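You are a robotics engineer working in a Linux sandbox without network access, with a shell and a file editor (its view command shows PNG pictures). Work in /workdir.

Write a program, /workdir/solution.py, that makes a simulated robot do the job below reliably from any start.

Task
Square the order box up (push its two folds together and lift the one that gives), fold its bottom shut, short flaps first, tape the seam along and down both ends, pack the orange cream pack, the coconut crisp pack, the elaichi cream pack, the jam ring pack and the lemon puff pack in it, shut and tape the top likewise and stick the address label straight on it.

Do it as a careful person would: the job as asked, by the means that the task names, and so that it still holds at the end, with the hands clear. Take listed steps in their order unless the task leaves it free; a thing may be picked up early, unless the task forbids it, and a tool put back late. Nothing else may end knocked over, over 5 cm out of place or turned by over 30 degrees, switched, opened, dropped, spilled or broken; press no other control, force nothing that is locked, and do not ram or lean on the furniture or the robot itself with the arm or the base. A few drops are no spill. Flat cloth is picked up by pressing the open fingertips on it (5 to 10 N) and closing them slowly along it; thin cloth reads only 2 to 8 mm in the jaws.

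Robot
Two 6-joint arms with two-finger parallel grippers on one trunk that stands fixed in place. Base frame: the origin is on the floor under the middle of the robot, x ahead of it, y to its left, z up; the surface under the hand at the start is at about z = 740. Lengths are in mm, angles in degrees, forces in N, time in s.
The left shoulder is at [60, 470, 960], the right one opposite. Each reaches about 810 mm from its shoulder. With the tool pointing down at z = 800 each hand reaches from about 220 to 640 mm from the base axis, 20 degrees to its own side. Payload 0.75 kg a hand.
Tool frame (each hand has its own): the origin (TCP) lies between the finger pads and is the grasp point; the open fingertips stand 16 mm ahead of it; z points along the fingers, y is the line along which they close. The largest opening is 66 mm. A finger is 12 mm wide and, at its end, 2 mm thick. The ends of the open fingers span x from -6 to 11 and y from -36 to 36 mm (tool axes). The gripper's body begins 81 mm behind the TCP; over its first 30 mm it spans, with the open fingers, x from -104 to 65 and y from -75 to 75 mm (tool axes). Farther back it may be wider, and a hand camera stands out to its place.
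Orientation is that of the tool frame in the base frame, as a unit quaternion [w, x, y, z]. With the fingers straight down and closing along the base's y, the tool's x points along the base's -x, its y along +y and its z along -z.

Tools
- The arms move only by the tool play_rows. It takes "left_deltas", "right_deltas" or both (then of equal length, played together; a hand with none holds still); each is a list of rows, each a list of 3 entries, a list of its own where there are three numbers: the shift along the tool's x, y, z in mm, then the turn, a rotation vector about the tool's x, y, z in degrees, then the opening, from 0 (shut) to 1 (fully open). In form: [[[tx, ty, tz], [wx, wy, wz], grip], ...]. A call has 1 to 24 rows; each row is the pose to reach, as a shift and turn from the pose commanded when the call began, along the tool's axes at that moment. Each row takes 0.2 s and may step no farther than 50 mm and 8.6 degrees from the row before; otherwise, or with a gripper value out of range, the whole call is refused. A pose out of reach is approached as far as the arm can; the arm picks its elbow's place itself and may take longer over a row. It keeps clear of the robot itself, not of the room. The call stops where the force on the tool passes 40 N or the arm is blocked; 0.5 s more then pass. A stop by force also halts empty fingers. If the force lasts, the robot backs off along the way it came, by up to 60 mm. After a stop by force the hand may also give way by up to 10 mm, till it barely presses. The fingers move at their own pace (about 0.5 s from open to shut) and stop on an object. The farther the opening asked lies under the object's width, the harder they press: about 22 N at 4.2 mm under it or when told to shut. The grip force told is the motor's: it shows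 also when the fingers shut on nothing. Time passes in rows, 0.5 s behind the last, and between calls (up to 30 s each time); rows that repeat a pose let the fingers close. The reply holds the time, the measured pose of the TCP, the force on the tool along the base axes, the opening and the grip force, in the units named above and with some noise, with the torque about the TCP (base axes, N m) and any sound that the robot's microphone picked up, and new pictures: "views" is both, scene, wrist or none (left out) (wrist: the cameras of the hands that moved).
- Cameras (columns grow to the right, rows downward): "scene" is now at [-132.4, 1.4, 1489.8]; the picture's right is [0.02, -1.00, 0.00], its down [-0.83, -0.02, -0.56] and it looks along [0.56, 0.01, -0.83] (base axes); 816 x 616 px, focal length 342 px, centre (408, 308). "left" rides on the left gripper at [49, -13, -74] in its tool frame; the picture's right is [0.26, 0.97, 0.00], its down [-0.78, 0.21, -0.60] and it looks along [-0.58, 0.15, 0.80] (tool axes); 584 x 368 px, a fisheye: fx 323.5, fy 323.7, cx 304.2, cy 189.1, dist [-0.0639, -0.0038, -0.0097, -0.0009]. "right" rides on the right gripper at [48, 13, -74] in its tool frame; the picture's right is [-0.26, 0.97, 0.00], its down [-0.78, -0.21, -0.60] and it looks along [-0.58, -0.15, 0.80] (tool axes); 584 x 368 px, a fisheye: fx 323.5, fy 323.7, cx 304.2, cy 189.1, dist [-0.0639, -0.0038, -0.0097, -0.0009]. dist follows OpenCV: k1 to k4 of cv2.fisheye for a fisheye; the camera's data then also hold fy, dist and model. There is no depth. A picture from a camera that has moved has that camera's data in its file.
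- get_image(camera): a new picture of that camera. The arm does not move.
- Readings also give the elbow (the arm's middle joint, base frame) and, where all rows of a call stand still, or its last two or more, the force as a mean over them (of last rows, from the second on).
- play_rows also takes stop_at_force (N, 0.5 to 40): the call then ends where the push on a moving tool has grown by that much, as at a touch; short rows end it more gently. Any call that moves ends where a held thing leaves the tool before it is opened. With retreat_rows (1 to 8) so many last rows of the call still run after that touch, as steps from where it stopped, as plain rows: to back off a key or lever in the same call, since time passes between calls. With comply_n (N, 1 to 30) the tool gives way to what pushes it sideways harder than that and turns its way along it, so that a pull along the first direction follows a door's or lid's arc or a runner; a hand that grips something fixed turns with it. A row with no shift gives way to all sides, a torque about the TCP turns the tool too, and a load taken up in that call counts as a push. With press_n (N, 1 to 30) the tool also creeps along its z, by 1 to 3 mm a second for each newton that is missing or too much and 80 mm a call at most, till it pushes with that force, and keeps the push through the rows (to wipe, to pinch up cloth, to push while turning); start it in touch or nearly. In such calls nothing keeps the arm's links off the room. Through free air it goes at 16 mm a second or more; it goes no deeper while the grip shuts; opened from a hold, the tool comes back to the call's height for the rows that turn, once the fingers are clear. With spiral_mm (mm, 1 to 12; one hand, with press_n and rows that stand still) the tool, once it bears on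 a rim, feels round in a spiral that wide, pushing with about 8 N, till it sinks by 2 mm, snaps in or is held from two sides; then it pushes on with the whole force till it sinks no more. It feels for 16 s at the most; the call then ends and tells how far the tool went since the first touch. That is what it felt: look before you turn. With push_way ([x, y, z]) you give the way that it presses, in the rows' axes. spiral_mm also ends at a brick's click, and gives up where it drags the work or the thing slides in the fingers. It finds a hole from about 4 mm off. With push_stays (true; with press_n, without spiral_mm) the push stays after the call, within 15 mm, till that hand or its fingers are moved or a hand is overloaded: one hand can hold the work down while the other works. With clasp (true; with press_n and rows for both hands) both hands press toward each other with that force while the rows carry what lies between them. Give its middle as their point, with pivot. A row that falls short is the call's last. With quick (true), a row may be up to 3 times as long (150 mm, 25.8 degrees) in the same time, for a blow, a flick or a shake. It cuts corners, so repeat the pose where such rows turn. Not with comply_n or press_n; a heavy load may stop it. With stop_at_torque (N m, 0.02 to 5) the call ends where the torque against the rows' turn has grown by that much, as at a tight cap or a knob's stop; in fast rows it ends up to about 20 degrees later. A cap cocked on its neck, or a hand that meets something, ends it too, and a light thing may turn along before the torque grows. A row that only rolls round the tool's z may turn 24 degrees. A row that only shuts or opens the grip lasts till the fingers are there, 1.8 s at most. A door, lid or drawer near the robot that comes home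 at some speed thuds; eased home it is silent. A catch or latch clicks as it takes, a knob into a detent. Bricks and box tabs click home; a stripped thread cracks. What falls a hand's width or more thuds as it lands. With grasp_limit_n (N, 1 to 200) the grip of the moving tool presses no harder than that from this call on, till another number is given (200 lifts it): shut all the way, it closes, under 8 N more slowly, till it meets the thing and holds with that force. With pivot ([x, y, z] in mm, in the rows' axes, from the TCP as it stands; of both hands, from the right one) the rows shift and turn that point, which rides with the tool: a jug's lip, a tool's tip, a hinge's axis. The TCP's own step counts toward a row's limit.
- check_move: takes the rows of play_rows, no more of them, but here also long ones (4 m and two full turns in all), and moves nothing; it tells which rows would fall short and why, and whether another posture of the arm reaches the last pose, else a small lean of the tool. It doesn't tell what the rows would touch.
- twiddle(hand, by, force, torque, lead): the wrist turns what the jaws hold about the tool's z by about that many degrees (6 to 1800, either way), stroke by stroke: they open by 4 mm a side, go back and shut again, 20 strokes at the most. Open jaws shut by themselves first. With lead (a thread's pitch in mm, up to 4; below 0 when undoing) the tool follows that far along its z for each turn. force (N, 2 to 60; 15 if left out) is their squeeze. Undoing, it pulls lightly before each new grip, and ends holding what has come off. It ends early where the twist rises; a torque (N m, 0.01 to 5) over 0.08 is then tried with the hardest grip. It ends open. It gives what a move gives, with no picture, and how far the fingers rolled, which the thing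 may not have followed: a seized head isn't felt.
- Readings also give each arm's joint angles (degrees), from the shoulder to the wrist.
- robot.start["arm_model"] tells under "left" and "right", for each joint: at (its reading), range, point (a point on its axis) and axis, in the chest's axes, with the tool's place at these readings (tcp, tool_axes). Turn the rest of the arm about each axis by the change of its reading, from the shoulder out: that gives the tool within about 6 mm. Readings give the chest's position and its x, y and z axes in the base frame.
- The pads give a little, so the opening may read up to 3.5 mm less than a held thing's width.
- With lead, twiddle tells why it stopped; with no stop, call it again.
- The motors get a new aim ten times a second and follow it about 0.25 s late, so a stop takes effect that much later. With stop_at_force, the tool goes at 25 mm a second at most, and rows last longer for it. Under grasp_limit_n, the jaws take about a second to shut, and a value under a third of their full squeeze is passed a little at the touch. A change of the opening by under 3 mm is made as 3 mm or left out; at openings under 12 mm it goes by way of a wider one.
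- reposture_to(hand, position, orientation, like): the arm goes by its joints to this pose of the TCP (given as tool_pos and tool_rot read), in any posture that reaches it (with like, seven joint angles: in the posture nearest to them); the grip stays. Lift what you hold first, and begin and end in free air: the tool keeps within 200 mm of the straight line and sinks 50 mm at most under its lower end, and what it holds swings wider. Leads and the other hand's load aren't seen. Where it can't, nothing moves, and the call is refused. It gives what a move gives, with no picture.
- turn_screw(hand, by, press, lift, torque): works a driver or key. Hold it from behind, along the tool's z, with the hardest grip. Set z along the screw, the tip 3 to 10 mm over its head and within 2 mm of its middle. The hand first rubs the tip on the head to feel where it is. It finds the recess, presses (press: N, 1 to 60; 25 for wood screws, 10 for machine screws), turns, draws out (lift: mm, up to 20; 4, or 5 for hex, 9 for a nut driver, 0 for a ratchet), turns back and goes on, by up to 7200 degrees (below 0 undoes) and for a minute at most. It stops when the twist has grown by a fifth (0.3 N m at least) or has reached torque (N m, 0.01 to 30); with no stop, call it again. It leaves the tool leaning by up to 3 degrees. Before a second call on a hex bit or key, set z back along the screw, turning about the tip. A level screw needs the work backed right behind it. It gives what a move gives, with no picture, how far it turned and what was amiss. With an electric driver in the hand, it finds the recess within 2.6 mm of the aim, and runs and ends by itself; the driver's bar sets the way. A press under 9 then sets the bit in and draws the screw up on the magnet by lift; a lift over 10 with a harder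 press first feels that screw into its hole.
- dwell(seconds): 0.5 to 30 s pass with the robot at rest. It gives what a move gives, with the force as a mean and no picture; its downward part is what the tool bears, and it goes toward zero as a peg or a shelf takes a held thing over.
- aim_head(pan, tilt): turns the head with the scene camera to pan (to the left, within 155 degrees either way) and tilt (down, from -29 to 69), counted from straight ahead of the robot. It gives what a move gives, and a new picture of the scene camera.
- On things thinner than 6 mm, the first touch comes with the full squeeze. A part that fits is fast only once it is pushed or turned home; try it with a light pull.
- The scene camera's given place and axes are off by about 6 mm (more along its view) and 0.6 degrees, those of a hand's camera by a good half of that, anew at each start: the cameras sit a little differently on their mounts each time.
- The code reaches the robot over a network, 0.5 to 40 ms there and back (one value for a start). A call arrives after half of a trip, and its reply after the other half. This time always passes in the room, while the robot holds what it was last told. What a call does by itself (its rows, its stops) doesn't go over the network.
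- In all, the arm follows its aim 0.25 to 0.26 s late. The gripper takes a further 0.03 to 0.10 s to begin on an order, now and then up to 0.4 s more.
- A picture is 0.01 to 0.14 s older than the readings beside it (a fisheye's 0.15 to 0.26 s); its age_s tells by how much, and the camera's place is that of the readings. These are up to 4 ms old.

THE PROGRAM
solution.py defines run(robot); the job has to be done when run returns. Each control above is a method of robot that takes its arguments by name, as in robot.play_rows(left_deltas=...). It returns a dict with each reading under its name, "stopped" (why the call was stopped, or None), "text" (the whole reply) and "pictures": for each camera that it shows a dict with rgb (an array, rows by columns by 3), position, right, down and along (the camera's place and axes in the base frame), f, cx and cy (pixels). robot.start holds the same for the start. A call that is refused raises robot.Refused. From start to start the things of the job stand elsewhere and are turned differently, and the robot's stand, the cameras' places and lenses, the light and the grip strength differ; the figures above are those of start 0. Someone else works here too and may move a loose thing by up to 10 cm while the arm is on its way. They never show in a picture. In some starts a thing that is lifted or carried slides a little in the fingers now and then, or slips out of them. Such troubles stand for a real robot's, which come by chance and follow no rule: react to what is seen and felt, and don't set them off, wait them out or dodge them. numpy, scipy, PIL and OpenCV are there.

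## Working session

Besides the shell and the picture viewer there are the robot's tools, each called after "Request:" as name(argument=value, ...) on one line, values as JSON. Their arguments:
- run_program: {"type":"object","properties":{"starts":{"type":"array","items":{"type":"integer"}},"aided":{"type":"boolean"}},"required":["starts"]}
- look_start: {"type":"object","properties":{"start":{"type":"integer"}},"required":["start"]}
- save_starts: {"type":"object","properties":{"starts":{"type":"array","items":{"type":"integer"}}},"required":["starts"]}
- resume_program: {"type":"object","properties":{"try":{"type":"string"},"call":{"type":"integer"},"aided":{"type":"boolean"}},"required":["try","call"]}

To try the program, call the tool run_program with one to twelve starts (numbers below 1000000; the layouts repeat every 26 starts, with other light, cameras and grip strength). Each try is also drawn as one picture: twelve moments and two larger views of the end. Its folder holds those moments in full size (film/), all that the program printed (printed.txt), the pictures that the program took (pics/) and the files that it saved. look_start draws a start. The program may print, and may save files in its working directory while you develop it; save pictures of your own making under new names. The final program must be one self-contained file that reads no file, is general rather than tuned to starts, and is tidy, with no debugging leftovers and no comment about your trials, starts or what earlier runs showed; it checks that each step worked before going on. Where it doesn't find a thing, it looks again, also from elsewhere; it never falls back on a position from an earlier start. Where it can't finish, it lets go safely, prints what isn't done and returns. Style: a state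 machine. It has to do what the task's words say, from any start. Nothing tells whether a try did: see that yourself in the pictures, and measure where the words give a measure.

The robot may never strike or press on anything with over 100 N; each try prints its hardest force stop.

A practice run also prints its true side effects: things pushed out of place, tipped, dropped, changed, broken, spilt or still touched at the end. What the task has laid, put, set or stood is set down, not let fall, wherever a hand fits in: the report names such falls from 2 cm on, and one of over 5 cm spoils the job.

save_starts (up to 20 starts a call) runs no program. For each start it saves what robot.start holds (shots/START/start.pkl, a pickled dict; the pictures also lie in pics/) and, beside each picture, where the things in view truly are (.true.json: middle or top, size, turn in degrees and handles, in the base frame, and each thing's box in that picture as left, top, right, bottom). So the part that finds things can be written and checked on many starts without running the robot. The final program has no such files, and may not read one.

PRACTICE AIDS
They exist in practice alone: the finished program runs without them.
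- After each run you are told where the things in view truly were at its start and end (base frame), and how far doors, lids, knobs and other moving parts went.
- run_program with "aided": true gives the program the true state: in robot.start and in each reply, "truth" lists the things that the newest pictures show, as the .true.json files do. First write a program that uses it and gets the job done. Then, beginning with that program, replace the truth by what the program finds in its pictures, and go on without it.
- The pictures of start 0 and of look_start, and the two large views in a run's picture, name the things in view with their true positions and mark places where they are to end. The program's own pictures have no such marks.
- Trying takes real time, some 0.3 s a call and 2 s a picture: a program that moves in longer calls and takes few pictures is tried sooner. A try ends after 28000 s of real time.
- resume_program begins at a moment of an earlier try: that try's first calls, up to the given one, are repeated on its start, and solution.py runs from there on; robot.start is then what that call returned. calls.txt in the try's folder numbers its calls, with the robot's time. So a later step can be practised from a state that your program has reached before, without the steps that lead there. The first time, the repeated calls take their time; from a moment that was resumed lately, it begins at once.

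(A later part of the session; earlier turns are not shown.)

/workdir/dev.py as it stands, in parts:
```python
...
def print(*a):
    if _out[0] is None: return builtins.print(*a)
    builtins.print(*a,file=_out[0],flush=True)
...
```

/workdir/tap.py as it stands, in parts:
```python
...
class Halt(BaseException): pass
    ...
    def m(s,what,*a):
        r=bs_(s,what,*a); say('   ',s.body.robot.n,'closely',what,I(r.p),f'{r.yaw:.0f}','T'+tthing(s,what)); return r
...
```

Request:
run_program(starts=[1000,1001,1002,1003,1004,1005,1006,1007,1008,1009,1010,1011])

```text
start 1000: the program ran to its end; ended at 1506 s after 991 calls; force stops 0; side effects: none; picture: runs/107_start1000/film.png
truly, at the start (base frame, mm): order box middle [468.0, 142.0, 742.0], turned -97.0 degrees; orange cream pack middle [358.0, 393.0, 766.0], turned -87.0 degrees; order box inside top [421.0, 148.0, 833.0], turned -97.0 degrees; coconut crisp pack middle [422.0, 400.0, 766.0], turned -90.0 degrees; elaichi cream pack middle [486.0, 396.0, 766.0], turned -86.0 degrees; jam ring pack middle [550.0, 404.0, 766.0], turned -89.0 degrees; lemon puff pack middle [614.0, 400.0, 766.0], turned -87.0 degrees; address label middle [687.0, -190.0, 815.0], turned -90.0 degrees; order box back bottom flap middle [348.0, -24.0, 752.0], turned to 0.0 degrees (shut 90.0, open 0.0); order box front bottom flap middle [370.0, 155.0, 742.0], turned to 0.0 degrees (shut 90.0, open 0.0); order box back wall middle [446.0, -36.0, 752.0], turned to 178.0 degrees (shut 90.0, open 0.0); order box left bottom flap middle [379.0, 194.0, 749.0], turned to 0.0 degrees (shut 90.0, open 0.0); order box left wall middle [473.0, 182.0, 749.0], turned to 2.0 degrees (shut 90.0, open 0.0);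 order box back top flap middle [544.0, -49.0, 752.0], turned to 0.0 degrees (shut 90.0, open 0.0); order tray middle [486.0, 399.0, 746.0], turned -88.0 degrees; order box front top flap middle [566.0, 130.0, 742.0], turned to 0.0 degrees (shut 90.0, open 0.0)
truly, at the end (base frame, mm): order box middle [504.0, 12.0, 795.0], turned -93.0 degrees; orange cream pack middle [416.0, -87.0, 769.0], turned -5.0 degrees; order box inside top [413.0, 16.0, 748.0], turned -93.0 degrees; coconut crisp pack middle [419.0, -28.0, 769.0], turned -2.0 degrees; jam ring pack middle [420.0, -32.0, 813.0], turned -3.0 degrees; lemon puff pack middle [419.0, 31.0, 809.0], turned -2.0 degrees; address label middle [458.0, 18.0, 851.0], turned -3.0 degrees; order tray middle [486.0, 399.0, 746.0], turned -88.0 degrees; red tape gun middle [463.0, -315.0, 769.0], turned -15.0 degrees
truly, parts that move: order box back bottom flap turns from 90 (shut) to 0 (open) degrees: 0 at the start, 0 to 90.3 on the way, 90 at the end; order box front bottom flap turns from 90 (shut) to 0 (open) degrees: 0 at the start, 0 to 90.3 on the way, 90 at the end; order box back wall turns from 90 (shut) to 0 (open) degrees: 178 at the start, 45 to 178 on the way, 88.2 at the end; order box left bottom flap turns from 90 (shut) to 0 (open) degrees: 0 at the start, -4.5 to 144.7 on the way, 89.7 at the end; order box left wall turns from 90 (shut) to 0 (open) degrees: 2 at the start, 2 to 135 on the way, 91.8 at the end; order box back top flap turns from 90 (shut) to 0 (open) degrees: 0 at the start, -2.3 to 90.3 on the way, 89.7 at the end; order box front top flap turns from 90 (shut) to 0 (open) degrees: 0 at the start, -0.7 to 90.3 on the way, 90.1 at the end; order box left top flap turns from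 90 (shut) to 0 (open) degrees: 0 at the start, -6.1 to 144.3 on the way, 89.8 at the end
pack: the jam ring pack has been moved
The box is packed, taped and labelled.

start 1001: the program ran to its end; ended at 1595 s after 1074 calls; force stops 0; side effects: none; picture: runs/107_start1001/film.png
truly, at the start (base frame, mm): order box middle [470.0, 173.0, 742.0], turned -92.0 degrees; orange cream pack middle [363.0, 412.0, 766.0], turned -91.0 degrees; order box inside top [423.0, 175.0, 833.0], turned -92.0 degrees; coconut crisp pack middle [427.0, 417.0, 766.0], turned -94.0 degrees; elaichi cream pack middle [491.0, 409.0, 766.0], turned -90.0 degrees; jam ring pack middle [555.0, 413.0, 766.0], turned -93.0 degrees; lemon puff pack middle [619.0, 405.0, 766.0], turned -91.0 degrees; address label middle [692.0, -138.0, 815.0], turned -92.0 degrees; order box left bottom flap middle [377.0, 217.0, 749.0], turned to 0.0 degrees (shut 90.0, open 0.0); order tray middle [491.0, 412.0, 746.0], turned -92.0 degrees; order box front bottom flap middle [371.0, 177.0, 742.0], turned to 0.0 degrees (shut 90.0, open 0.0); order box left wall middle [471.0, 213.0, 749.0], turned to 2.0 degrees (shut 90.0, open 0.0); red tape gun middle [463.0, -302.0, 769.0], turned 8.0 degrees; order box left top flap middle [566.0, 209.0, 749.0], turned to 0.0 degrees (shut 90.0, open 0.0); order box front top flap middle [569.0, 169.0, 742.0], turned to 0.0 degrees (shut 90.0, open 0.0); order box back bottom flap middle [364.0, -3.0, 752.0], turned to 0.0 degrees (shut 90.0, open 0.0)
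truly, at the end (base frame, mm): order box middle [517.0, 21.0, 795.0], turned -93.0 degrees; orange cream pack middle [426.0, -72.0, 769.0], turned -4.0 degrees; order box inside top [426.0, 26.0, 748.0], turned -93.0 degrees; coconut crisp pack middle [434.0, -18.0, 769.0], turned -4.0 degrees; jam ring pack middle [433.0, -18.0, 813.0], turned -3.0 degrees; lemon puff pack middle [435.0, 43.0, 809.0], turned -4.0 degrees; address label middle [471.0, 25.0, 851.0], turned -4.0 degrees; order tray middle [491.0, 412.0, 746.0], turned -92.0 degrees
truly, parts that move: order box left bottom flap turns from 90 (shut) to 0 (open) degrees: 0 at the start, -4.4 to 144.9 on the way, 89.7 at the end; order box front bottom flap turns from 90 (shut) to 0 (open) degrees: 0 at the start, 0 to 90.3 on the way, 90 at the end; order box left wall turns from 90 (shut) to 0 (open) degrees: 2 at the start, 2 to 135 on the way, 91.7 at the end; order box left top flap turns from 90 (shut) to 0 (open) degrees: 0 at the start, -6.1 to 144.6 on the way, 89.9 at the end; order box front top flap turns from 90 (shut) to 0 (open) degrees: 0 at the start, -1.3 to 90.3 on the way, 90.1 at the end; order box back bottom flap turns from 90 (shut) to 0 (open) degrees: 0 at the start, 0 to 90.3 on the way, 90 at the end; order box back wall turns from 90 (shut) to 0 (open) degrees: 178 at the start, 45 to 178 on the way, 88.3 at the end; order box right bottom flap turns from 90 (shut) to 0 (open) degrees: -0 at the start, -0.7 to 145.2 on the way, 89.7 at the end
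pack: the jam ring pack has been moved
tape_seam: the tape has not caught on the flaps
The box is packed, taped and labelled.

start 1002: the program ran to its end; ended at 1455 s after 952 calls; force stops 0; side effects: none; picture: runs/107_start1002/film.png
truly, at the start (base frame, mm): order box middle [472.0, 136.0, 742.0], turned -92.0 degrees; orange cream pack middle [378.0, 391.0, 766.0], turned -92.0 degrees; order box inside top [425.0, 137.0, 833.0], turned -92.0 degrees; coconut crisp pack middle [442.0, 395.0, 766.0], turned -95.0 degrees; elaichi cream pack middle [505.0, 386.0, 766.0], turned -91.0 degrees; jam ring pack middle [570.0, 389.0, 766.0], turned -94.0 degrees; lemon puff pack middle [633.0, 380.0, 766.0], turned -92.0 degrees; address label middle [687.0, -190.0, 815.0], turned -90.0 degrees; order box back bottom flap middle [367.0, -41.0, 752.0], turned to 0.0 degrees (shut 90.0, open 0.0); order box back wall middle [466.0, -44.0, 752.0], turned to 178.0 degrees (shut 90.0, open 0.0); order box front bottom flap middle [373.0, 139.0, 742.0], turned to 0.0 degrees (shut 90.0, open 0.0); order box left bottom flap middle [378.0, 179.0, 749.0], turned to 0.0 degrees (shut 90.0, open 0.0); order tray middle [506.0, 389.0, 746.0], turned -93.0 degrees; order box left wall middle [473.0, 176.0, 749.0], turned to 2.0 degrees (shut 90.0, open 0.0); order box back top flap middle [565.0, -47.0, 752.0], turned to 0.0 degrees (shut 90.0, open 0.0); order box front top flap middle [571.0, 133.0, 742.0], turned to 0.0 degrees (shut 90.0, open 0.0)
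truly, at the end (base frame, mm): order box middle [506.0, -5.0, 795.0], turned -94.0 degrees; orange cream pack middle [414.0, -102.0, 769.0], turned -6.0 degrees; coconut crisp pack middle [418.0, -45.0, 769.0], turned -4.0 degrees; jam ring pack middle [417.0, -48.0, 813.0], turned -4.0 degrees; lemon puff pack middle [420.0, 13.0, 809.0], turned -4.0 degrees; address label middle [458.0, 3.0, 851.0], turned -5.0 degrees
truly, parts that move: order box back bottom flap turns from 90 (shut) to 0 (open) degrees: 0 at the start, 0 to 90.3 on the way, 90 at the end; order box back wall turns from 90 (shut) to 0 (open) degrees: 178 at the start, 45 to 178 on the way, 88.3 at the end; order box front bottom flap turns from 90 (shut) to 0 (open) degrees: 0 at the start, 0 to 90.3 on the way, 90 at the end; order box left bottom flap turns from 90 (shut) to 0 (open) degrees: 0 at the start, -3.8 to 145.3 on the way, 89.7 at the end; order box left wall turns from 90 (shut) to 0 (open) degrees: 2 at the start, 2 to 135 on the way, 91.7 at the end; order box back top flap turns from 90 (shut) to 0 (open) degrees: 0 at the start, -1.2 to 90.3 on the way, 89.7 at the end; order box front top flap turns from 90 (shut) to 0 (open) degrees: 0 at the start, -0.6 to 90.3 on the way, 90.1 at the end; order box left top flap turns from 90 (shut) to 0 (open) degrees: 0 at the start, -5.4 to 145.2 on the way, 89.9 at the end
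The box is packed, taped and labelled.

start 1003: the program ran to its end; ended at 1574 s after 1047 calls; force stops 0; side effects: none; picture: runs/107_start1003/film.png
truly, at the start (base frame, mm): order box middle [418.0, 120.0, 742.0], turned -90.0 degrees; orange cream pack middle [325.0, 362.0, 766.0], turned -89.0 degrees; order box inside top [371.0, 120.0, 833.0], turned -90.0 degrees; coconut crisp pack middle [389.0, 368.0, 766.0], turned -92.0 degrees; elaichi cream pack middle [453.0, 362.0, 766.0], turned -88.0 degrees; jam ring pack middle [517.0, 368.0, 766.0], turned -91.0 degrees; lemon puff pack middle [581.0, 362.0, 766.0], turned -89.0 degrees; address label middle [637.0, -190.0, 815.0], turned -90.0 degrees; order box back bottom flap middle [320.0, -60.0, 752.0], turned to 0.0 degrees (shut 90.0, open 0.0); order box front bottom flap middle [320.0, 120.0, 742.0], turned to 0.0 degrees (shut 90.0, open 0.0); order box left bottom flap middle [324.0, 160.0, 749.0], turned to 0.0 degrees (shut 90.0, open 0.0); order box back wall middle [418.0, -60.0, 752.0], turned to 178.0 degrees (shut 90.0, open 0.0); order box left wall middle [418.0, 160.0, 749.0], turned to 2.0 degrees (shut 90.0, open 0.0); order box back top flap middle [517.0, -60.0, 752.0], turned to 0.0 degrees (shut 90.0, open 0.0); order box front top flap middle [517.0, 120.0, 742.0], turned to 0.0 degrees (shut 90.0, open 0.0); order box left top flap middle [513.0, 160.0, 749.0], turned to 0.0 degrees (shut 90.0, open 0.0)
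truly, at the end (base frame, mm): order box middle [499.0, 31.0, 795.0], turned -89.0 degrees; orange cream pack middle [421.0, -74.0, 769.0], turned 0.0 degrees; order box inside top [407.0, 29.0, 748.0], turned -89.0 degrees; coconut crisp pack middle [419.0, -16.0, 769.0], turned 0.0 degrees; jam ring pack middle [419.0, -18.0, 813.0], turned 0.0 degrees; lemon puff pack middle [416.0, 44.0, 809.0], turned 0.0 degrees; address label middle [450.0, 37.0, 851.0], turned 0.0 degrees; red tape gun middle [432.0, -313.0, 769.0], turned -1.0 degrees; order tray middle [453.0, 366.0, 746.0], turned -90.0 degrees
truly, parts that move: order box back bottom flap turns from 90 (shut) to 0 (open) degrees: 0 at the start, -0.8 to 90.3 on the way, 90 at the end; order box front bottom flap turns from 90 (shut) to 0 (open) degrees: 0 at the start, -1 to 90.3 on the way, 90 at the end; order box left bottom flap turns from 90 (shut) to 0 (open) degrees: 0 at the start, -4.3 to 145.2 on the way, 89.7 at the end; order box back wall turns from 90 (shut) to 0 (open) degrees: 178 at the start, 45 to 178 on the way, 88.3 at the end; order box left wall turns from 90 (shut) to 0 (open) degrees: 2 at the start, 2 to 135 on the way, 91.7 at the end; order box back top flap turns from 90 (shut) to 0 (open) degrees: 0 at the start, -2.8 to 90.3 on the way, 89 at the end; order box front top flap turns from 90 (shut) to 0 (open) degrees: 0 at the start, -0.8 to 90.3 on the way, 90.1 at the end; order box left top flap turns from 90 (shut) to 0 (open) degrees: 0 at the start, -5.7 to 144.8 on the way, 89.8 at the end
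Tape is missing: up first end
The box is packed, taped and labelled.

start 1004: the program ran to its end; ended at 1466 s after 941 calls; force stops 0; side effects: none; picture: runs/107_start1004/film.png
truly, at the start (base frame, mm): orange cream pack middle [371.0, 405.0, 766.0], turned -88.0 degrees; order box inside top [421.0, 170.0, 833.0], turned -90.0 degrees; coconut crisp pack middle [434.0, 413.0, 766.0], turned -91.0 degrees; elaichi cream pack middle [498.0, 408.0, 766.0], turned -87.0 degrees; jam ring pack middle [562.0, 416.0, 766.0], turned -90.0 degrees; lemon puff pack middle [626.0, 412.0, 766.0], turned -88.0 degrees; address label middle [687.0, -140.0, 815.0], turned -90.0 degrees; order box back bottom flap middle [370.0, -10.0, 752.0], turned to 0.0 degrees (shut 90.0, open 0.0); order box back wall middle [468.0, -10.0, 752.0], turned to 178.0 degrees (shut 90.0, open 0.0); order box front bottom flap middle [370.0, 170.0, 742.0], turned to 0.0 degrees (shut 90.0, open 0.0); order box left bottom flap middle [374.0, 210.0, 749.0], turned to 0.0 degrees (shut 90.0, open 0.0); order box left wall middle [468.0, 210.0, 749.0], turned to 2.0 degrees (shut 90.0, open 0.0); order box back top flap middle [567.0, -10.0, 752.0], turned to 0.0 degrees (shut 90.0, open 0.0); red tape gun middle [470.0, -203.0, 769.0], turned -5.0 degrees; order tray middle [498.0, 411.0, 746.0], turned -89.0 degrees; order box front top flap middle [567.0, 170.0, 742.0], turned to 0.0 degrees (shut 90.0, open 0.0)
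truly, at the end (base frame, mm): order box middle [512.0, 24.0, 795.0], turned -94.0 degrees; orange cream pack middle [423.0, -74.0, 769.0], turned -5.0 degrees; coconut crisp pack middle [427.0, -17.0, 769.0], turned -3.0 degrees; jam ring pack middle [426.0, -18.0, 813.0], turned -3.0 degrees; lemon puff pack middle [430.0, 43.0, 809.0], turned -3.0 degrees; address label middle [464.0, 28.0, 851.0], turned -5.0 degrees; order tray middle [498.0, 411.0, 746.0], turned -89.0 degrees
truly, parts that move: order box back bottom flap turns from 90 (shut) to 0 (open) degrees: 0 at the start, 0 to 90.3 on the way, 90 at the end; order box back wall turns from 90 (shut) to 0 (open) degrees: 178 at the start, 45 to 178 on the way, 88.2 at the end; order box front bottom flap turns from 90 (shut) to 0 (open) degrees: 0 at the start, 0 to 90.3 on the way, 90 at the end; order box left bottom flap turns from 90 (shut) to 0 (open) degrees: 0 at the start, -4.6 to 144.9 on the way, 89.7 at the end; order box left wall turns from 90 (shut) to 0 (open) degrees: 2 at the start, 2 to 135 on the way, 91.8 at the end; order box back top flap turns from 90 (shut) to 0 (open) degrees: 0 at the start, -1.3 to 90.3 on the way, 89.7 at the end; order box front top flap turns from 90 (shut) to 0 (open) degrees: 0 at the start, -0.7 to 90.3 on the way, 90.1 at the end; order box right bottom flap turns from 90 (shut) to 0 (open) degrees: -0 at the start, -2 to 145.4 on the way, 89.7 at the end
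The box is packed, taped and labelled.

start 1005: the program ran to its end; ended at 1464 s after 956 calls; force stops 0; side effects: none; picture: runs/107_start1005/film.png
truly, at the start (base frame, mm): order box middle [476.0, 76.0, 742.0], turned -89.0 degrees; orange cream pack middle [351.0, 402.0, 766.0], turned -90.0 degrees; order box inside top [429.0, 76.0, 833.0], turned -89.0 degrees; coconut crisp pack middle [415.0, 408.0, 766.0], turned -93.0 degrees; elaichi cream pack middle [479.0, 401.0, 766.0], turned -89.0 degrees; jam ring pack middle [543.0, 406.0, 766.0], turned -92.0 degrees; lemon puff pack middle [607.0, 399.0, 766.0], turned -90.0 degrees; address label middle [684.0, -192.0, 815.0], turned -87.0 degrees; order box front bottom flap middle [377.0, 75.0, 742.0], turned to 0.0 degrees (shut 90.0, open 0.0); order box left bottom flap middle [381.0, 115.0, 749.0], turned to 0.0 degrees (shut 90.0, open 0.0); order box back bottom flap middle [380.0, -105.0, 752.0], turned to 0.0 degrees (shut 90.0, open 0.0); order tray middle [479.0, 404.0, 746.0], turned -91.0 degrees; order box left wall middle [476.0, 116.0, 749.0], turned to 2.0 degrees (shut 90.0, open 0.0); order box back wall middle [478.0, -104.0, 752.0], turned to 178.0 degrees (shut 90.0, open 0.0); order box front top flap middle [575.0, 77.0, 742.0], turned to 0.0 degrees (shut 90.0, open 0.0); order box left top flap middle [571.0, 117.0, 749.0], turned to 0.0 degrees (shut 90.0, open 0.0)
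truly, at the end (base frame, mm): order box middle [509.0, 23.0, 795.0], turned -94.0 degrees; orange cream pack middle [418.0, -74.0, 769.0], turned -6.0 degrees; coconut crisp pack middle [424.0, -16.0, 769.0], turned -5.0 degrees; jam ring pack middle [424.0, -18.0, 813.0], turned -4.0 degrees; lemon puff pack middle [429.0, 45.0, 809.0], turned -4.0 degrees; address label middle [462.0, 26.0, 851.0], turned -6.0 degrees; order tray middle [479.0, 404.0, 746.0], turned -91.0 degrees; red tape gun middle [466.0, -347.0, 769.0], turned -9.0 degrees
truly, parts that move: order box front bottom flap turns from 90 (shut) to 0 (open) degrees: 0 at the start, 0 to 90.3 on the way, 90 at the end; order box left bottom flap turns from 90 (shut) to 0 (open) degrees: 0 at the start, -5 to 144.8 on the way, 89.7 at the end; order box back bottom flap turns from 90 (shut) to 0 (open) degrees: 0 at the start, 0 to 90.3 on the way, 90 at the end; order box left wall turns from 90 (shut) to 0 (open) degrees: 2 at the start, 2 to 135 on the way, 91.8 at the end; order box back wall turns from 90 (shut) to 0 (open) degrees: 178 at the start, 45 to 178 on the way, 88.2 at the end; order box front top flap turns from 90 (shut) to 0 (open) degrees: 0 at the start, -0.2 to 90.3 on the way, 90.1 at the end; order box left top flap turns from 90 (shut) to 0 (open) degrees: 0 at the start, -5.9 to 144.6 on the way, 89.8 at the end; order box back top flap turns from 90 (shut) to 0 (open) degrees: 0 at the start, -1.9 to 90.3 on the way, 89.7 at the end
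The box is packed, taped and labelled.

start 1006: the program ran to its end; ended at 1461 s after 954 calls; force stops 0; side effects: none; picture: runs/107_start1006/film.png
truly, at the start (base frame, mm): order box middle [407.0, 154.0, 742.0], turned -85.0 degrees; orange cream pack middle [316.0, 447.0, 766.0], turned -95.0 degrees; order box inside top [360.0, 150.0, 833.0], turned -85.0 degrees; coconut crisp pack middle [380.0, 446.0, 766.0], turned -98.0 degrees; elaichi cream pack middle [443.0, 433.0, 766.0], turned -94.0 degrees; jam ring pack middle [507.0, 432.0, 766.0], turned -97.0 degrees; lemon puff pack middle [570.0, 419.0, 766.0], turned -95.0 degrees; address label middle [672.0, -140.0, 815.0], turned -90.0 degrees; order box back bottom flap middle [324.0, -34.0, 752.0], turned to 0.0 degrees (shut 90.0, open 0.0); order box front bottom flap middle [308.0, 146.0, 742.0], turned to 0.0 degrees (shut 90.0, open 0.0); order box back wall middle [422.0, -25.0, 752.0], turned to 178.0 degrees (shut 90.0, open 0.0); order box left bottom flap middle [309.0, 186.0, 749.0], turned to 0.0 degrees (shut 90.0, open 0.0); order box left wall middle [403.0, 194.0, 749.0], turned to 2.0 degrees (shut 90.0, open 0.0); order tray middle [443.0, 436.0, 746.0], turned -96.0 degrees; order box back top flap middle [521.0, -16.0, 752.0], turned to 0.0 degrees (shut 90.0, open 0.0); order box front top flap middle [505.0, 163.0, 742.0], turned to 0.0 degrees (shut 90.0, open 0.0)
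truly, at the end (base frame, mm): order box middle [499.0, 52.0, 795.0], turned -92.0 degrees; orange cream pack middle [411.0, -46.0, 769.0], turned -3.0 degrees; coconut crisp pack middle [416.0, 11.0, 769.0], turned -2.0 degrees; jam ring pack middle [417.0, 7.0, 813.0], turned -2.0 degrees; lemon puff pack middle [417.0, 72.0, 809.0], turned 0.0 degrees; address label middle [453.0, 55.0, 850.0], turned -2.0 degrees; order tray middle [443.0, 436.0, 746.0], turned -96.0 degrees; red tape gun middle [420.0, -286.0, 769.0], turned 13.0 degrees
truly, parts that move: order box back bottom flap turns from 90 (shut) to 0 (open) degrees: 0 at the start, 0 to 90.3 on the way, 90 at the end; order box front bottom flap turns from 90 (shut) to 0 (open) degrees: 0 at the start, 0 to 90.3 on the way, 90 at the end; order box back wall turns from 90 (shut) to 0 (open) degrees: 178 at the start, 45 to 178 on the way, 88.2 at the end; order box left bottom flap turns from 90 (shut) to 0 (open) degrees: 0 at the start, -4.4 to 144.8 on the way, 89.7 at the end; order box left wall turns from 90 (shut) to 0 (open) degrees: 2 at the start, 2 to 135 on the way, 91.8 at the end; order box back top flap turns from 90 (shut) to 0 (open) degrees: 0 at the start, -1.1 to 90.3 on the way, 89.7 at the end; order box front top flap turns from 90 (shut) to 0 (open) degrees: 0 at the start, -0.1 to 90.3 on the way, 90.1 at the end; order box left top flap turns from 90 (shut) to 0 (open) degrees: 0 at the start, -4.9 to 145 on the way, 89.9 at the end
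The box is packed, taped and labelled.

start 1007: the program ran to its end; ended at 1464 s after 949 calls; force stops 0; side effects: none; picture: runs/107_start1007/film.png
truly, at the start (base frame, mm): order box middle [411.0, 166.0, 742.0], turned -97.0 degrees; orange cream pack middle [304.0, 422.0, 766.0], turned -86.0 degrees; order box inside top [365.0, 172.0, 833.0], turned -97.0 degrees; coconut crisp pack middle [367.0, 432.0, 766.0], turned -89.0 degrees; elaichi cream pack middle [431.0, 430.0, 766.0], turned -85.0 degrees; jam ring pack middle [495.0, 439.0, 766.0], turned -88.0 degrees; lemon puff pack middle [559.0, 437.0, 766.0], turned -86.0 degrees; address label middle [674.0, -142.0, 815.0], turned -89.0 degrees; order box back bottom flap middle [290.0, 0.0, 752.0], turned to 0.0 degrees (shut 90.0, open 0.0); order box back wall middle [388.0, -13.0, 752.0], turned to 178.0 degrees (shut 90.0, open 0.0); order box front bottom flap middle [313.0, 178.0, 742.0], turned to 0.0 degrees (shut 90.0, open 0.0); order tray middle [431.0, 433.0, 746.0], turned -87.0 degrees; order box left bottom flap middle [322.0, 218.0, 749.0], turned to 0.0 degrees (shut 90.0, open 0.0); order box left wall middle [417.0, 206.0, 749.0], turned to 2.0 degrees (shut 90.0, open 0.0); order box back top flap middle [486.0, -25.0, 752.0], turned to 0.0 degrees (shut 90.0, open 0.0); order box front top flap middle [510.0, 153.0, 742.0], turned to 0.0 degrees (shut 90.0, open 0.0)
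truly, at the end (base frame, mm): order box middle [505.0, 33.0, 795.0], turned -91.0 degrees; orange cream pack middle [421.0, -69.0, 769.0], turned -3.0 degrees; coconut crisp pack middle [422.0, -10.0, 769.0], turned -1.0 degrees; jam ring pack middle [426.0, -13.0, 813.0], turned -1.0 degrees; lemon puff pack middle [425.0, 49.0, 809.0], turned -2.0 degrees; address label middle [459.0, 34.0, 851.0], turned -2.0 degrees; order tray middle [431.0, 433.0, 746.0], turned -87.0 degrees
truly, parts that move: order box back bottom flap turns from 90 (shut) to 0 (open) degrees: 0 at the start, 0 to 90.3 on the way, 90 at the end; order box back wall turns from 90 (shut) to 0 (open) degrees: 178 at the start, 45 to 178 on the way, 88.2 at the end; order box front bottom flap turns from 90 (shut) to 0 (open) degrees: 0 at the start, 0 to 90.3 on the way, 90 at the end; order box left bottom flap turns from 90 (shut) to 0 (open) degrees: 0 at the start, -4.6 to 145.3 on the way, 89.7 at the end; order box left wall turns from 90 (shut) to 0 (open) degrees: 2 at the start, 2 to 135 on the way, 91.8 at the end; order box back top flap turns from 90 (shut) to 0 (open) degrees: 0 at the start, -1.8 to 90.3 on the way, 89.8 at the end; order box front top flap turns from 90 (shut) to 0 (open) degrees: 0 at the start, -0.8 to 90.3 on the way, 90.1 at the end; order box left top flap turns from 90 (shut) to 0 (open) degrees: 0 at the start, -5.1 to 144.8 on the way, 89.9 at the end
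The box is packed, taped and labelled.

start 1008: the program ran to its end; ended at 1611 s after 1079 calls; force stops 0; side effects: none; picture: runs/107_start1008/film.png
truly, at the start (base frame, mm): order box middle [468.0, 120.0, 742.0], turned -90.0 degrees; orange cream pack middle [358.0, 351.0, 766.0], turned -85.0 degrees; order box inside top [421.0, 120.0, 833.0], turned -90.0 degrees; coconut crisp pack middle [422.0, 362.0, 766.0], turned -88.0 degrees; elaichi cream pack middle [486.0, 361.0, 766.0], turned -84.0 degrees; jam ring pack middle [549.0, 372.0, 766.0], turned -87.0 degrees; lemon puff pack middle [614.0, 370.0, 766.0], turned -85.0 degrees; address label middle [687.0, -190.0, 815.0], turned -90.0 degrees; order box back bottom flap middle [370.0, -60.0, 752.0], turned to 0.0 degrees (shut 90.0, open 0.0); order box front bottom flap middle [370.0, 120.0, 742.0], turned to 0.0 degrees (shut 90.0, open 0.0); order box left bottom flap middle [374.0, 160.0, 749.0], turned to 0.0 degrees (shut 90.0, open 0.0); order box back wall middle [468.0, -60.0, 752.0], turned to 178.0 degrees (shut 90.0, open 0.0); order box left wall middle [468.0, 160.0, 749.0], turned to 2.0 degrees (shut 90.0, open 0.0); order tray middle [486.0, 364.0, 746.0], turned -86.0 degrees; order box back top flap middle [567.0, -60.0, 752.0], turned to 0.0 degrees (shut 90.0, open 0.0); order box front top flap middle [567.0, 120.0, 742.0], turned to 0.0 degrees (shut 90.0, open 0.0)
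truly, at the end (base frame, mm): order box middle [502.0, 17.0, 795.0], turned -91.0 degrees; orange cream pack middle [417.0, -84.0, 769.0], turned -3.0 degrees; order box inside top [410.0, 20.0, 748.0], turned -91.0 degrees; coconut crisp pack middle [420.0, -24.0, 769.0], turned -2.0 degrees; jam ring pack middle [421.0, -27.0, 813.0], turned -2.0 degrees; lemon puff pack middle [422.0, 35.0, 809.0], turned -1.0 degrees; address label middle [456.0, 19.0, 851.0], turned -2.0 degrees
truly, parts that move: order box back bottom flap turns from 90 (shut) to 0 (open) degrees: 0 at the start, 0 to 90.3 on the way, 90 at the end; order box front bottom flap turns from 90 (shut) to 0 (open) degrees: 0 at the start, 0 to 90.3 on the way, 90 at the end; order box left bottom flap turns from 90 (shut) to 0 (open) degrees: 0 at the start, -4.8 to 145 on the way, 89.7 at the end; order box back wall turns from 90 (shut) to 0 (open) degrees: 178 at the start, 45 to 178 on the way, 88.2 at the end; order box left wall turns from 90 (shut) to 0 (open) degrees: 2 at the start, 2 to 135 on the way, 91.8 at the end; order box back top flap turns from 90 (shut) to 0 (open) degrees: 0 at the start, -1.4 to 90.3 on the way, 89.7 at the end; order box front top flap turns from 90 (shut) to 0 (open) degrees: 0 at the start, -0.7 to 90.3 on the way, 90.1 at the end; order box left top flap turns from 90 (shut) to 0 (open) degrees: 0 at the start, -5.6 to 144.6 on the way, 89.8 at the end
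tape_seam: stopped (right hand): the held thing left the tool
The box is packed, taped and labelled.

start 1009: the program ran to its end; ended at 1471 s after 969 calls; force stops 0; side effects: none; picture: runs/107_start1009/film.png
truly, at the start (base frame, mm): order box middle [411.0, 165.0, 742.0], turned -91.0 degrees; orange cream pack middle [325.0, 399.0, 766.0], turned -86.0 degrees; order box inside top [364.0, 165.0, 833.0], turned -91.0 degrees; coconut crisp pack middle [389.0, 408.0, 766.0], turned -89.0 degrees; elaichi cream pack middle [453.0, 406.0, 766.0], turned -85.0 degrees; jam ring pack middle [517.0, 415.0, 766.0], turned -88.0 degrees; lemon puff pack middle [581.0, 412.0, 766.0], turned -86.0 degrees; address label middle [651.0, -141.0, 815.0], turned -89.0 degrees; order box back bottom flap middle [310.0, -14.0, 752.0], turned to 0.0 degrees (shut 90.0, open 0.0); order box back wall middle [409.0, -15.0, 752.0], turned to 178.0 degrees (shut 90.0, open 0.0); order box back top flap middle [508.0, -16.0, 752.0], turned to 0.0 degrees (shut 90.0, open 0.0); order box front bottom flap middle [312.0, 166.0, 742.0], turned to 0.0 degrees (shut 90.0, open 0.0); order box left bottom flap middle [316.0, 206.0, 749.0], turned to 0.0 degrees (shut 90.0, open 0.0); order box left wall middle [411.0, 205.0, 749.0], turned to 2.0 degrees (shut 90.0, open 0.0); order box front top flap middle [509.0, 164.0, 742.0], turned to 0.0 degrees (shut 90.0, open 0.0); order box left top flap middle [506.0, 204.0, 749.0], turned to 0.0 degrees (shut 90.0, open 0.0)
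truly, at the end (base frame, mm): order box middle [494.0, 59.0, 795.0], turned -85.0 degrees; orange cream pack middle [415.0, -49.0, 769.0], turned 4.0 degrees; coconut crisp pack middle [414.0, 8.0, 769.0], turned 4.0 degrees; jam ring pack middle [417.0, 4.0, 813.0], turned 6.0 degrees; lemon puff pack middle [411.0, 71.0, 809.0], turned 6.0 degrees; address label middle [446.0, 60.0, 851.0], turned 5.0 degrees; order tray middle [453.0, 409.0, 746.0], turned -87.0 degrees; red tape gun middle [425.0, -301.0, 769.0], turned 12.0 degrees
truly, parts that move: order box back bottom flap turns from 90 (shut) to 0 (open) degrees: 0 at the start, 0 to 90.3 on the way, 90 at the end; order box back wall turns from 90 (shut) to 0 (open) degrees: 178 at the start, 45 to 178 on the way, 88.3 at the end; order box back top flap turns from 90 (shut) to 0 (open) degrees: 0 at the start, -1.9 to 90.3 on the way, 89.7 at the end; order box front bottom flap turns from 90 (shut) to 0 (open) degrees: 0 at the start, 0 to 90.3 on the way, 90 at the end; order box left bottom flap turns from 90 (shut) to 0 (open) degrees: 0 at the start, -4.8 to 145.1 on the way, 89.7 at the end; order box left wall turns from 90 (shut) to 0 (open) degrees: 2 at the start, 2 to 135 on the way, 91.7 at the end; order box front top flap turns from 90 (shut) to 0 (open) degrees: 0 at the start, -0.9 to 90.3 on the way, 90.1 at the end; order box left top flap turns from 90 (shut) to 0 (open) degrees: 0 at the start, -6.1 to 144.8 on the way, 89.8 at the end
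pack: the lemon puff pack has been moved
The box is packed, taped and labelled.

start 1010: the program ran to its end; ended at 1462 s after 966 calls; force stops 1, the hardest at 40 N; side effects: none; picture: runs/107_start1010/film.png
truly, at the start (base frame, mm): order box middle [465.0, 125.0, 742.0], turned -96.0 degrees; orange cream pack middle [378.0, 372.0, 766.0], turned -85.0 degrees; order box inside top [418.0, 130.0, 833.0], turned -96.0 degrees; coconut crisp pack middle [441.0, 382.0, 766.0], turned -88.0 degrees; elaichi cream pack middle [505.0, 381.0, 766.0], turned -84.0 degrees; jam ring pack middle [569.0, 392.0, 766.0], turned -87.0 degrees; lemon puff pack middle [633.0, 390.0, 766.0], turned -85.0 degrees; address label middle [718.0, -187.0, 815.0], turned -90.0 degrees; order box back bottom flap middle [349.0, -44.0, 752.0], turned to 0.0 degrees (shut 90.0, open 0.0); order box back wall middle [447.0, -54.0, 752.0], turned to 178.0 degrees (shut 90.0, open 0.0); order box front bottom flap middle [366.0, 135.0, 742.0], turned to 0.0 degrees (shut 90.0, open 0.0); order box left bottom flap middle [374.0, 174.0, 749.0], turned to 0.0 degrees (shut 90.0, open 0.0); order box back top flap middle [546.0, -63.0, 752.0], turned to 0.0 degrees (shut 90.0, open 0.0); order box left wall middle [469.0, 165.0, 749.0], turned to 2.0 degrees (shut 90.0, open 0.0); order box front top flap middle [563.0, 116.0, 742.0], turned to 0.0 degrees (shut 90.0, open 0.0); order box left top flap middle [563.0, 156.0, 749.0], turned to 0.0 degrees (shut 90.0, open 0.0)
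truly, at the end (base frame, mm): order box middle [510.0, 25.0, 795.0], turned -93.0 degrees; orange cream pack middle [426.0, -74.0, 769.0], turned -4.0 degrees; order box inside top [419.0, 30.0, 748.0], turned -93.0 degrees; coconut crisp pack middle [430.0, -16.0, 769.0], turned -3.0 degrees; jam ring pack middle [429.0, -17.0, 813.0], turned -3.0 degrees; lemon puff pack middle [431.0, 44.0, 809.0], turned -3.0 degrees; address label middle [466.0, 32.0, 851.0], turned -4.0 degrees
truly, parts that move: order box back bottom flap turns from 90 (shut) to 0 (open) degrees: 0 at the start, 0 to 90.3 on the way, 90 at the end; order box back wall turns from 90 (shut) to 0 (open) degrees: 178 at the start, 45 to 178 on the way, 88.2 at the end; order box front bottom flap turns from 90 (shut) to 0 (open) degrees: 0 at the start, 0 to 90.3 on the way, 90 at the end; order box left bottom flap turns from 90 (shut) to 0 (open) degrees: 0 at the start, -4.7 to 145.1 on the way, 89.7 at the end; order box back top flap turns from 90 (shut) to 0 (open) degrees: 0 at the start, -2.5 to 90.3 on the way, 89.7 at the end; order box left wall turns from 90 (shut) to 0 (open) degrees: 2 at the start, 2 to 135 on the way, 91.8 at the end; order box front top flap turns from 90 (shut) to 0 (open) degrees: 0 at the start, -0.7 to 90.3 on the way, 90.1 at the end; order box left top flap turns from 90 (shut) to 0 (open) degrees: 0 at the start, -5.5 to 144.6 on the way, 89.8 at the end
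return_gun: stopped in row 1 (right hand): the force on the tool passed its limit at 40 N (the readings are from after the stop)
The box is packed, taped and labelled.

start 1011: the program ran to its end; ended at 1689 s after 1109 calls; force stops 1, the hardest at 40 N; side effects: none; picture: runs/107_start1011/film.png
truly, at the start (base frame, mm): order box middle [466.0, 82.0, 742.0], turned -81.0 degrees; orange cream pack middle [367.0, 421.0, 766.0], turned -97.0 degrees; order box inside top [419.0, 75.0, 833.0], turned -81.0 degrees; coconut crisp pack middle [432.0, 418.0, 766.0], turned -100.0 degrees; elaichi cream pack middle [494.0, 404.0, 766.0], turned -96.0 degrees; jam ring pack middle [559.0, 401.0, 766.0], turned -99.0 degrees; lemon puff pack middle [621.0, 387.0, 766.0], turned -97.0 degrees; address label middle [711.0, -194.0, 815.0], turned -86.0 degrees; order box front bottom flap middle [368.0, 67.0, 742.0], turned to 0.0 degrees (shut 90.0, open 0.0); order box left bottom flap middle [366.0, 107.0, 749.0], turned to 0.0 degrees (shut 90.0, open 0.0); order box back bottom flap middle [395.0, -111.0, 752.0], turned to 0.0 degrees (shut 90.0, open 0.0); order box left wall middle [460.0, 122.0, 749.0], turned to 2.0 degrees (shut 90.0, open 0.0); order tray middle [495.0, 407.0, 746.0], turned -98.0 degrees; order box back wall middle [493.0, -96.0, 752.0], turned to 178.0 degrees (shut 90.0, open 0.0); order box left top flap middle [554.0, 136.0, 749.0], turned to 0.0 degrees (shut 90.0, open 0.0); order box front top flap middle [564.0, 97.0, 742.0], turned to 0.0 degrees (shut 90.0, open 0.0)
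truly, at the end (base frame, mm): order box middle [506.0, 34.0, 795.0], turned -90.0 degrees; orange cream pack middle [425.0, -68.0, 769.0], turned 0.0 degrees; coconut crisp pack middle [428.0, -10.0, 769.0], turned 1.0 degrees; jam ring pack middle [421.0, -15.0, 813.0], turned 0.0 degrees; lemon puff pack middle [425.0, 50.0, 809.0], turned 1.0 degrees; address label middle [460.0, 34.0, 851.0], turned 0.0 degrees; order tray middle [495.0, 407.0, 746.0], turned -98.0 degrees
truly, parts that move: order box front bottom flap turns from 90 (shut) to 0 (open) degrees: 0 at the start, 0 to 90.3 on the way, 90 at the end; order box left bottom flap turns from 90 (shut) to 0 (open) degrees: 0 at the start, -4.2 to 144.9 on the way, 89.7 at the end; order box back bottom flap turns from 90 (shut) to 0 (open) degrees: 0 at the start, 0 to 90.3 on the way, 90 at the end; order box left wall turns from 90 (shut) to 0 (open) degrees: 2 at the start, 2 to 135 on the way, 91.5 at the end; order box back wall turns from 90 (shut) to 0 (open) degrees: 178 at the start, 45 to 178 on the way, 88.5 at the end; order box left top flap turns from 90 (shut) to 0 (open) degrees: 0 at the start, -4.7 to 145 on the way, 89.7 at the end; order box front top flap turns from 90 (shut) to 0 (open) degrees: 0 at the start, -0.6 to 90.3 on the way, 90 at the end; order box back top flap turns from 90 (shut) to 0 (open) degrees: 0 at the start, -1.6 to 90.3 on the way, 89 at the end
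park_gun: stopped in row 1 (right hand): the force on the tool passed its limit at 40 N (the readings are from after the stop)
Tape is missing: up first end
The box is packed, taped and labelled.
```

```bash
cd /workdir && cat tmp/final.py && python tmp/final.py 107 && python -c "
from PIL import Image; print(Image.open('tmp/m.png').size)"
```

```text
"""sheet for plain runs: last scene picture, and per taped side the last check pictures (scene + wrist)"""
import sys,glob,json,re; sys.path.insert(0,'/workdir')
from tap import *
from PIL import Image
def ld(f):
    j=json.load(open(f[:-4]+'.json')); j['rgb']=np.array(Image.open(f).convert('RGB')); return View(j)
ims=[];names=[]
for d in sorted(sum((glob.glob(f'/workdir/runs/{p}*') for p in sys.argv[1:]),[]),key=lambda d:int(d.split('start')[-1])):
    S=d.split('start')[-1]; fs=sorted(glob.glob(d+'/pics/*.png'),key=lambda f:int(f.split('/')[-1].split('_')[0]))
    sc=None; checks=[]
    for f in fs:
        if 'scene' in f: sc=f
        elif 'right' in f:
            v=ld(f); a=v.R[:,2]
            if -0.85<a[2]<-0.5 and abs(wrap(heading(a)-141))<22 and v.p[2]<1130 and -420<v.p[1]<-200 and 480<v.p[0]<700: checks.append((v,ld(sc)))
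    for tag,want in(('b',True),('t',False)):
        c=[x for x in checks if (x[0].p[2]>1020)==want]
        if not c: ims+=[np.zeros((150,150,3),np.uint8)]*2; names+=[S+tag+'?']*2; continue
        v,s=c[-1]; ims.append(cv2.resize(v.rgb[40:330,150:440],(170,170),interpolation=cv2.INTER_AREA))
        x,y=s.pixel(vec(375,-113,890 if want else 810)).astype(int); ims.append(cv2.resize(s.rgb[y-100:y+100,x-100:x+100],(170,170),interpolation=cv2.INTER_AREA)); names+=[S+tag,'']
    s=ld(sc); x,y=s.pixel(vec(430,-150,780)).astype(int); ims.append(cv2.resize(s.rgb[y-100:y+100,x-180:x+180],(306,170),interpolation=cv2.INTER_AREA)); names.append(S)
rows=[]
for i in range(0,len(ims),5):
    r=np.hstack([cv2.resize(m,(m.shape[1]*170//m.shape[0],170)) for m in ims[i:i+5]]); r=np.ascontiguousarray(r); cv2.putText(r,names[i+4],(3,14),0,.5,(255,255,0),1); rows.append(r)
if len(rows)%2: rows.append(rows[0]*0)
Image.fromarray(np.vstack([np.hstack(rows[i:i+2]) for i in range(0,len(rows),2)])).save('/workdir/tmp/m.png')
(1972, 1020)
```

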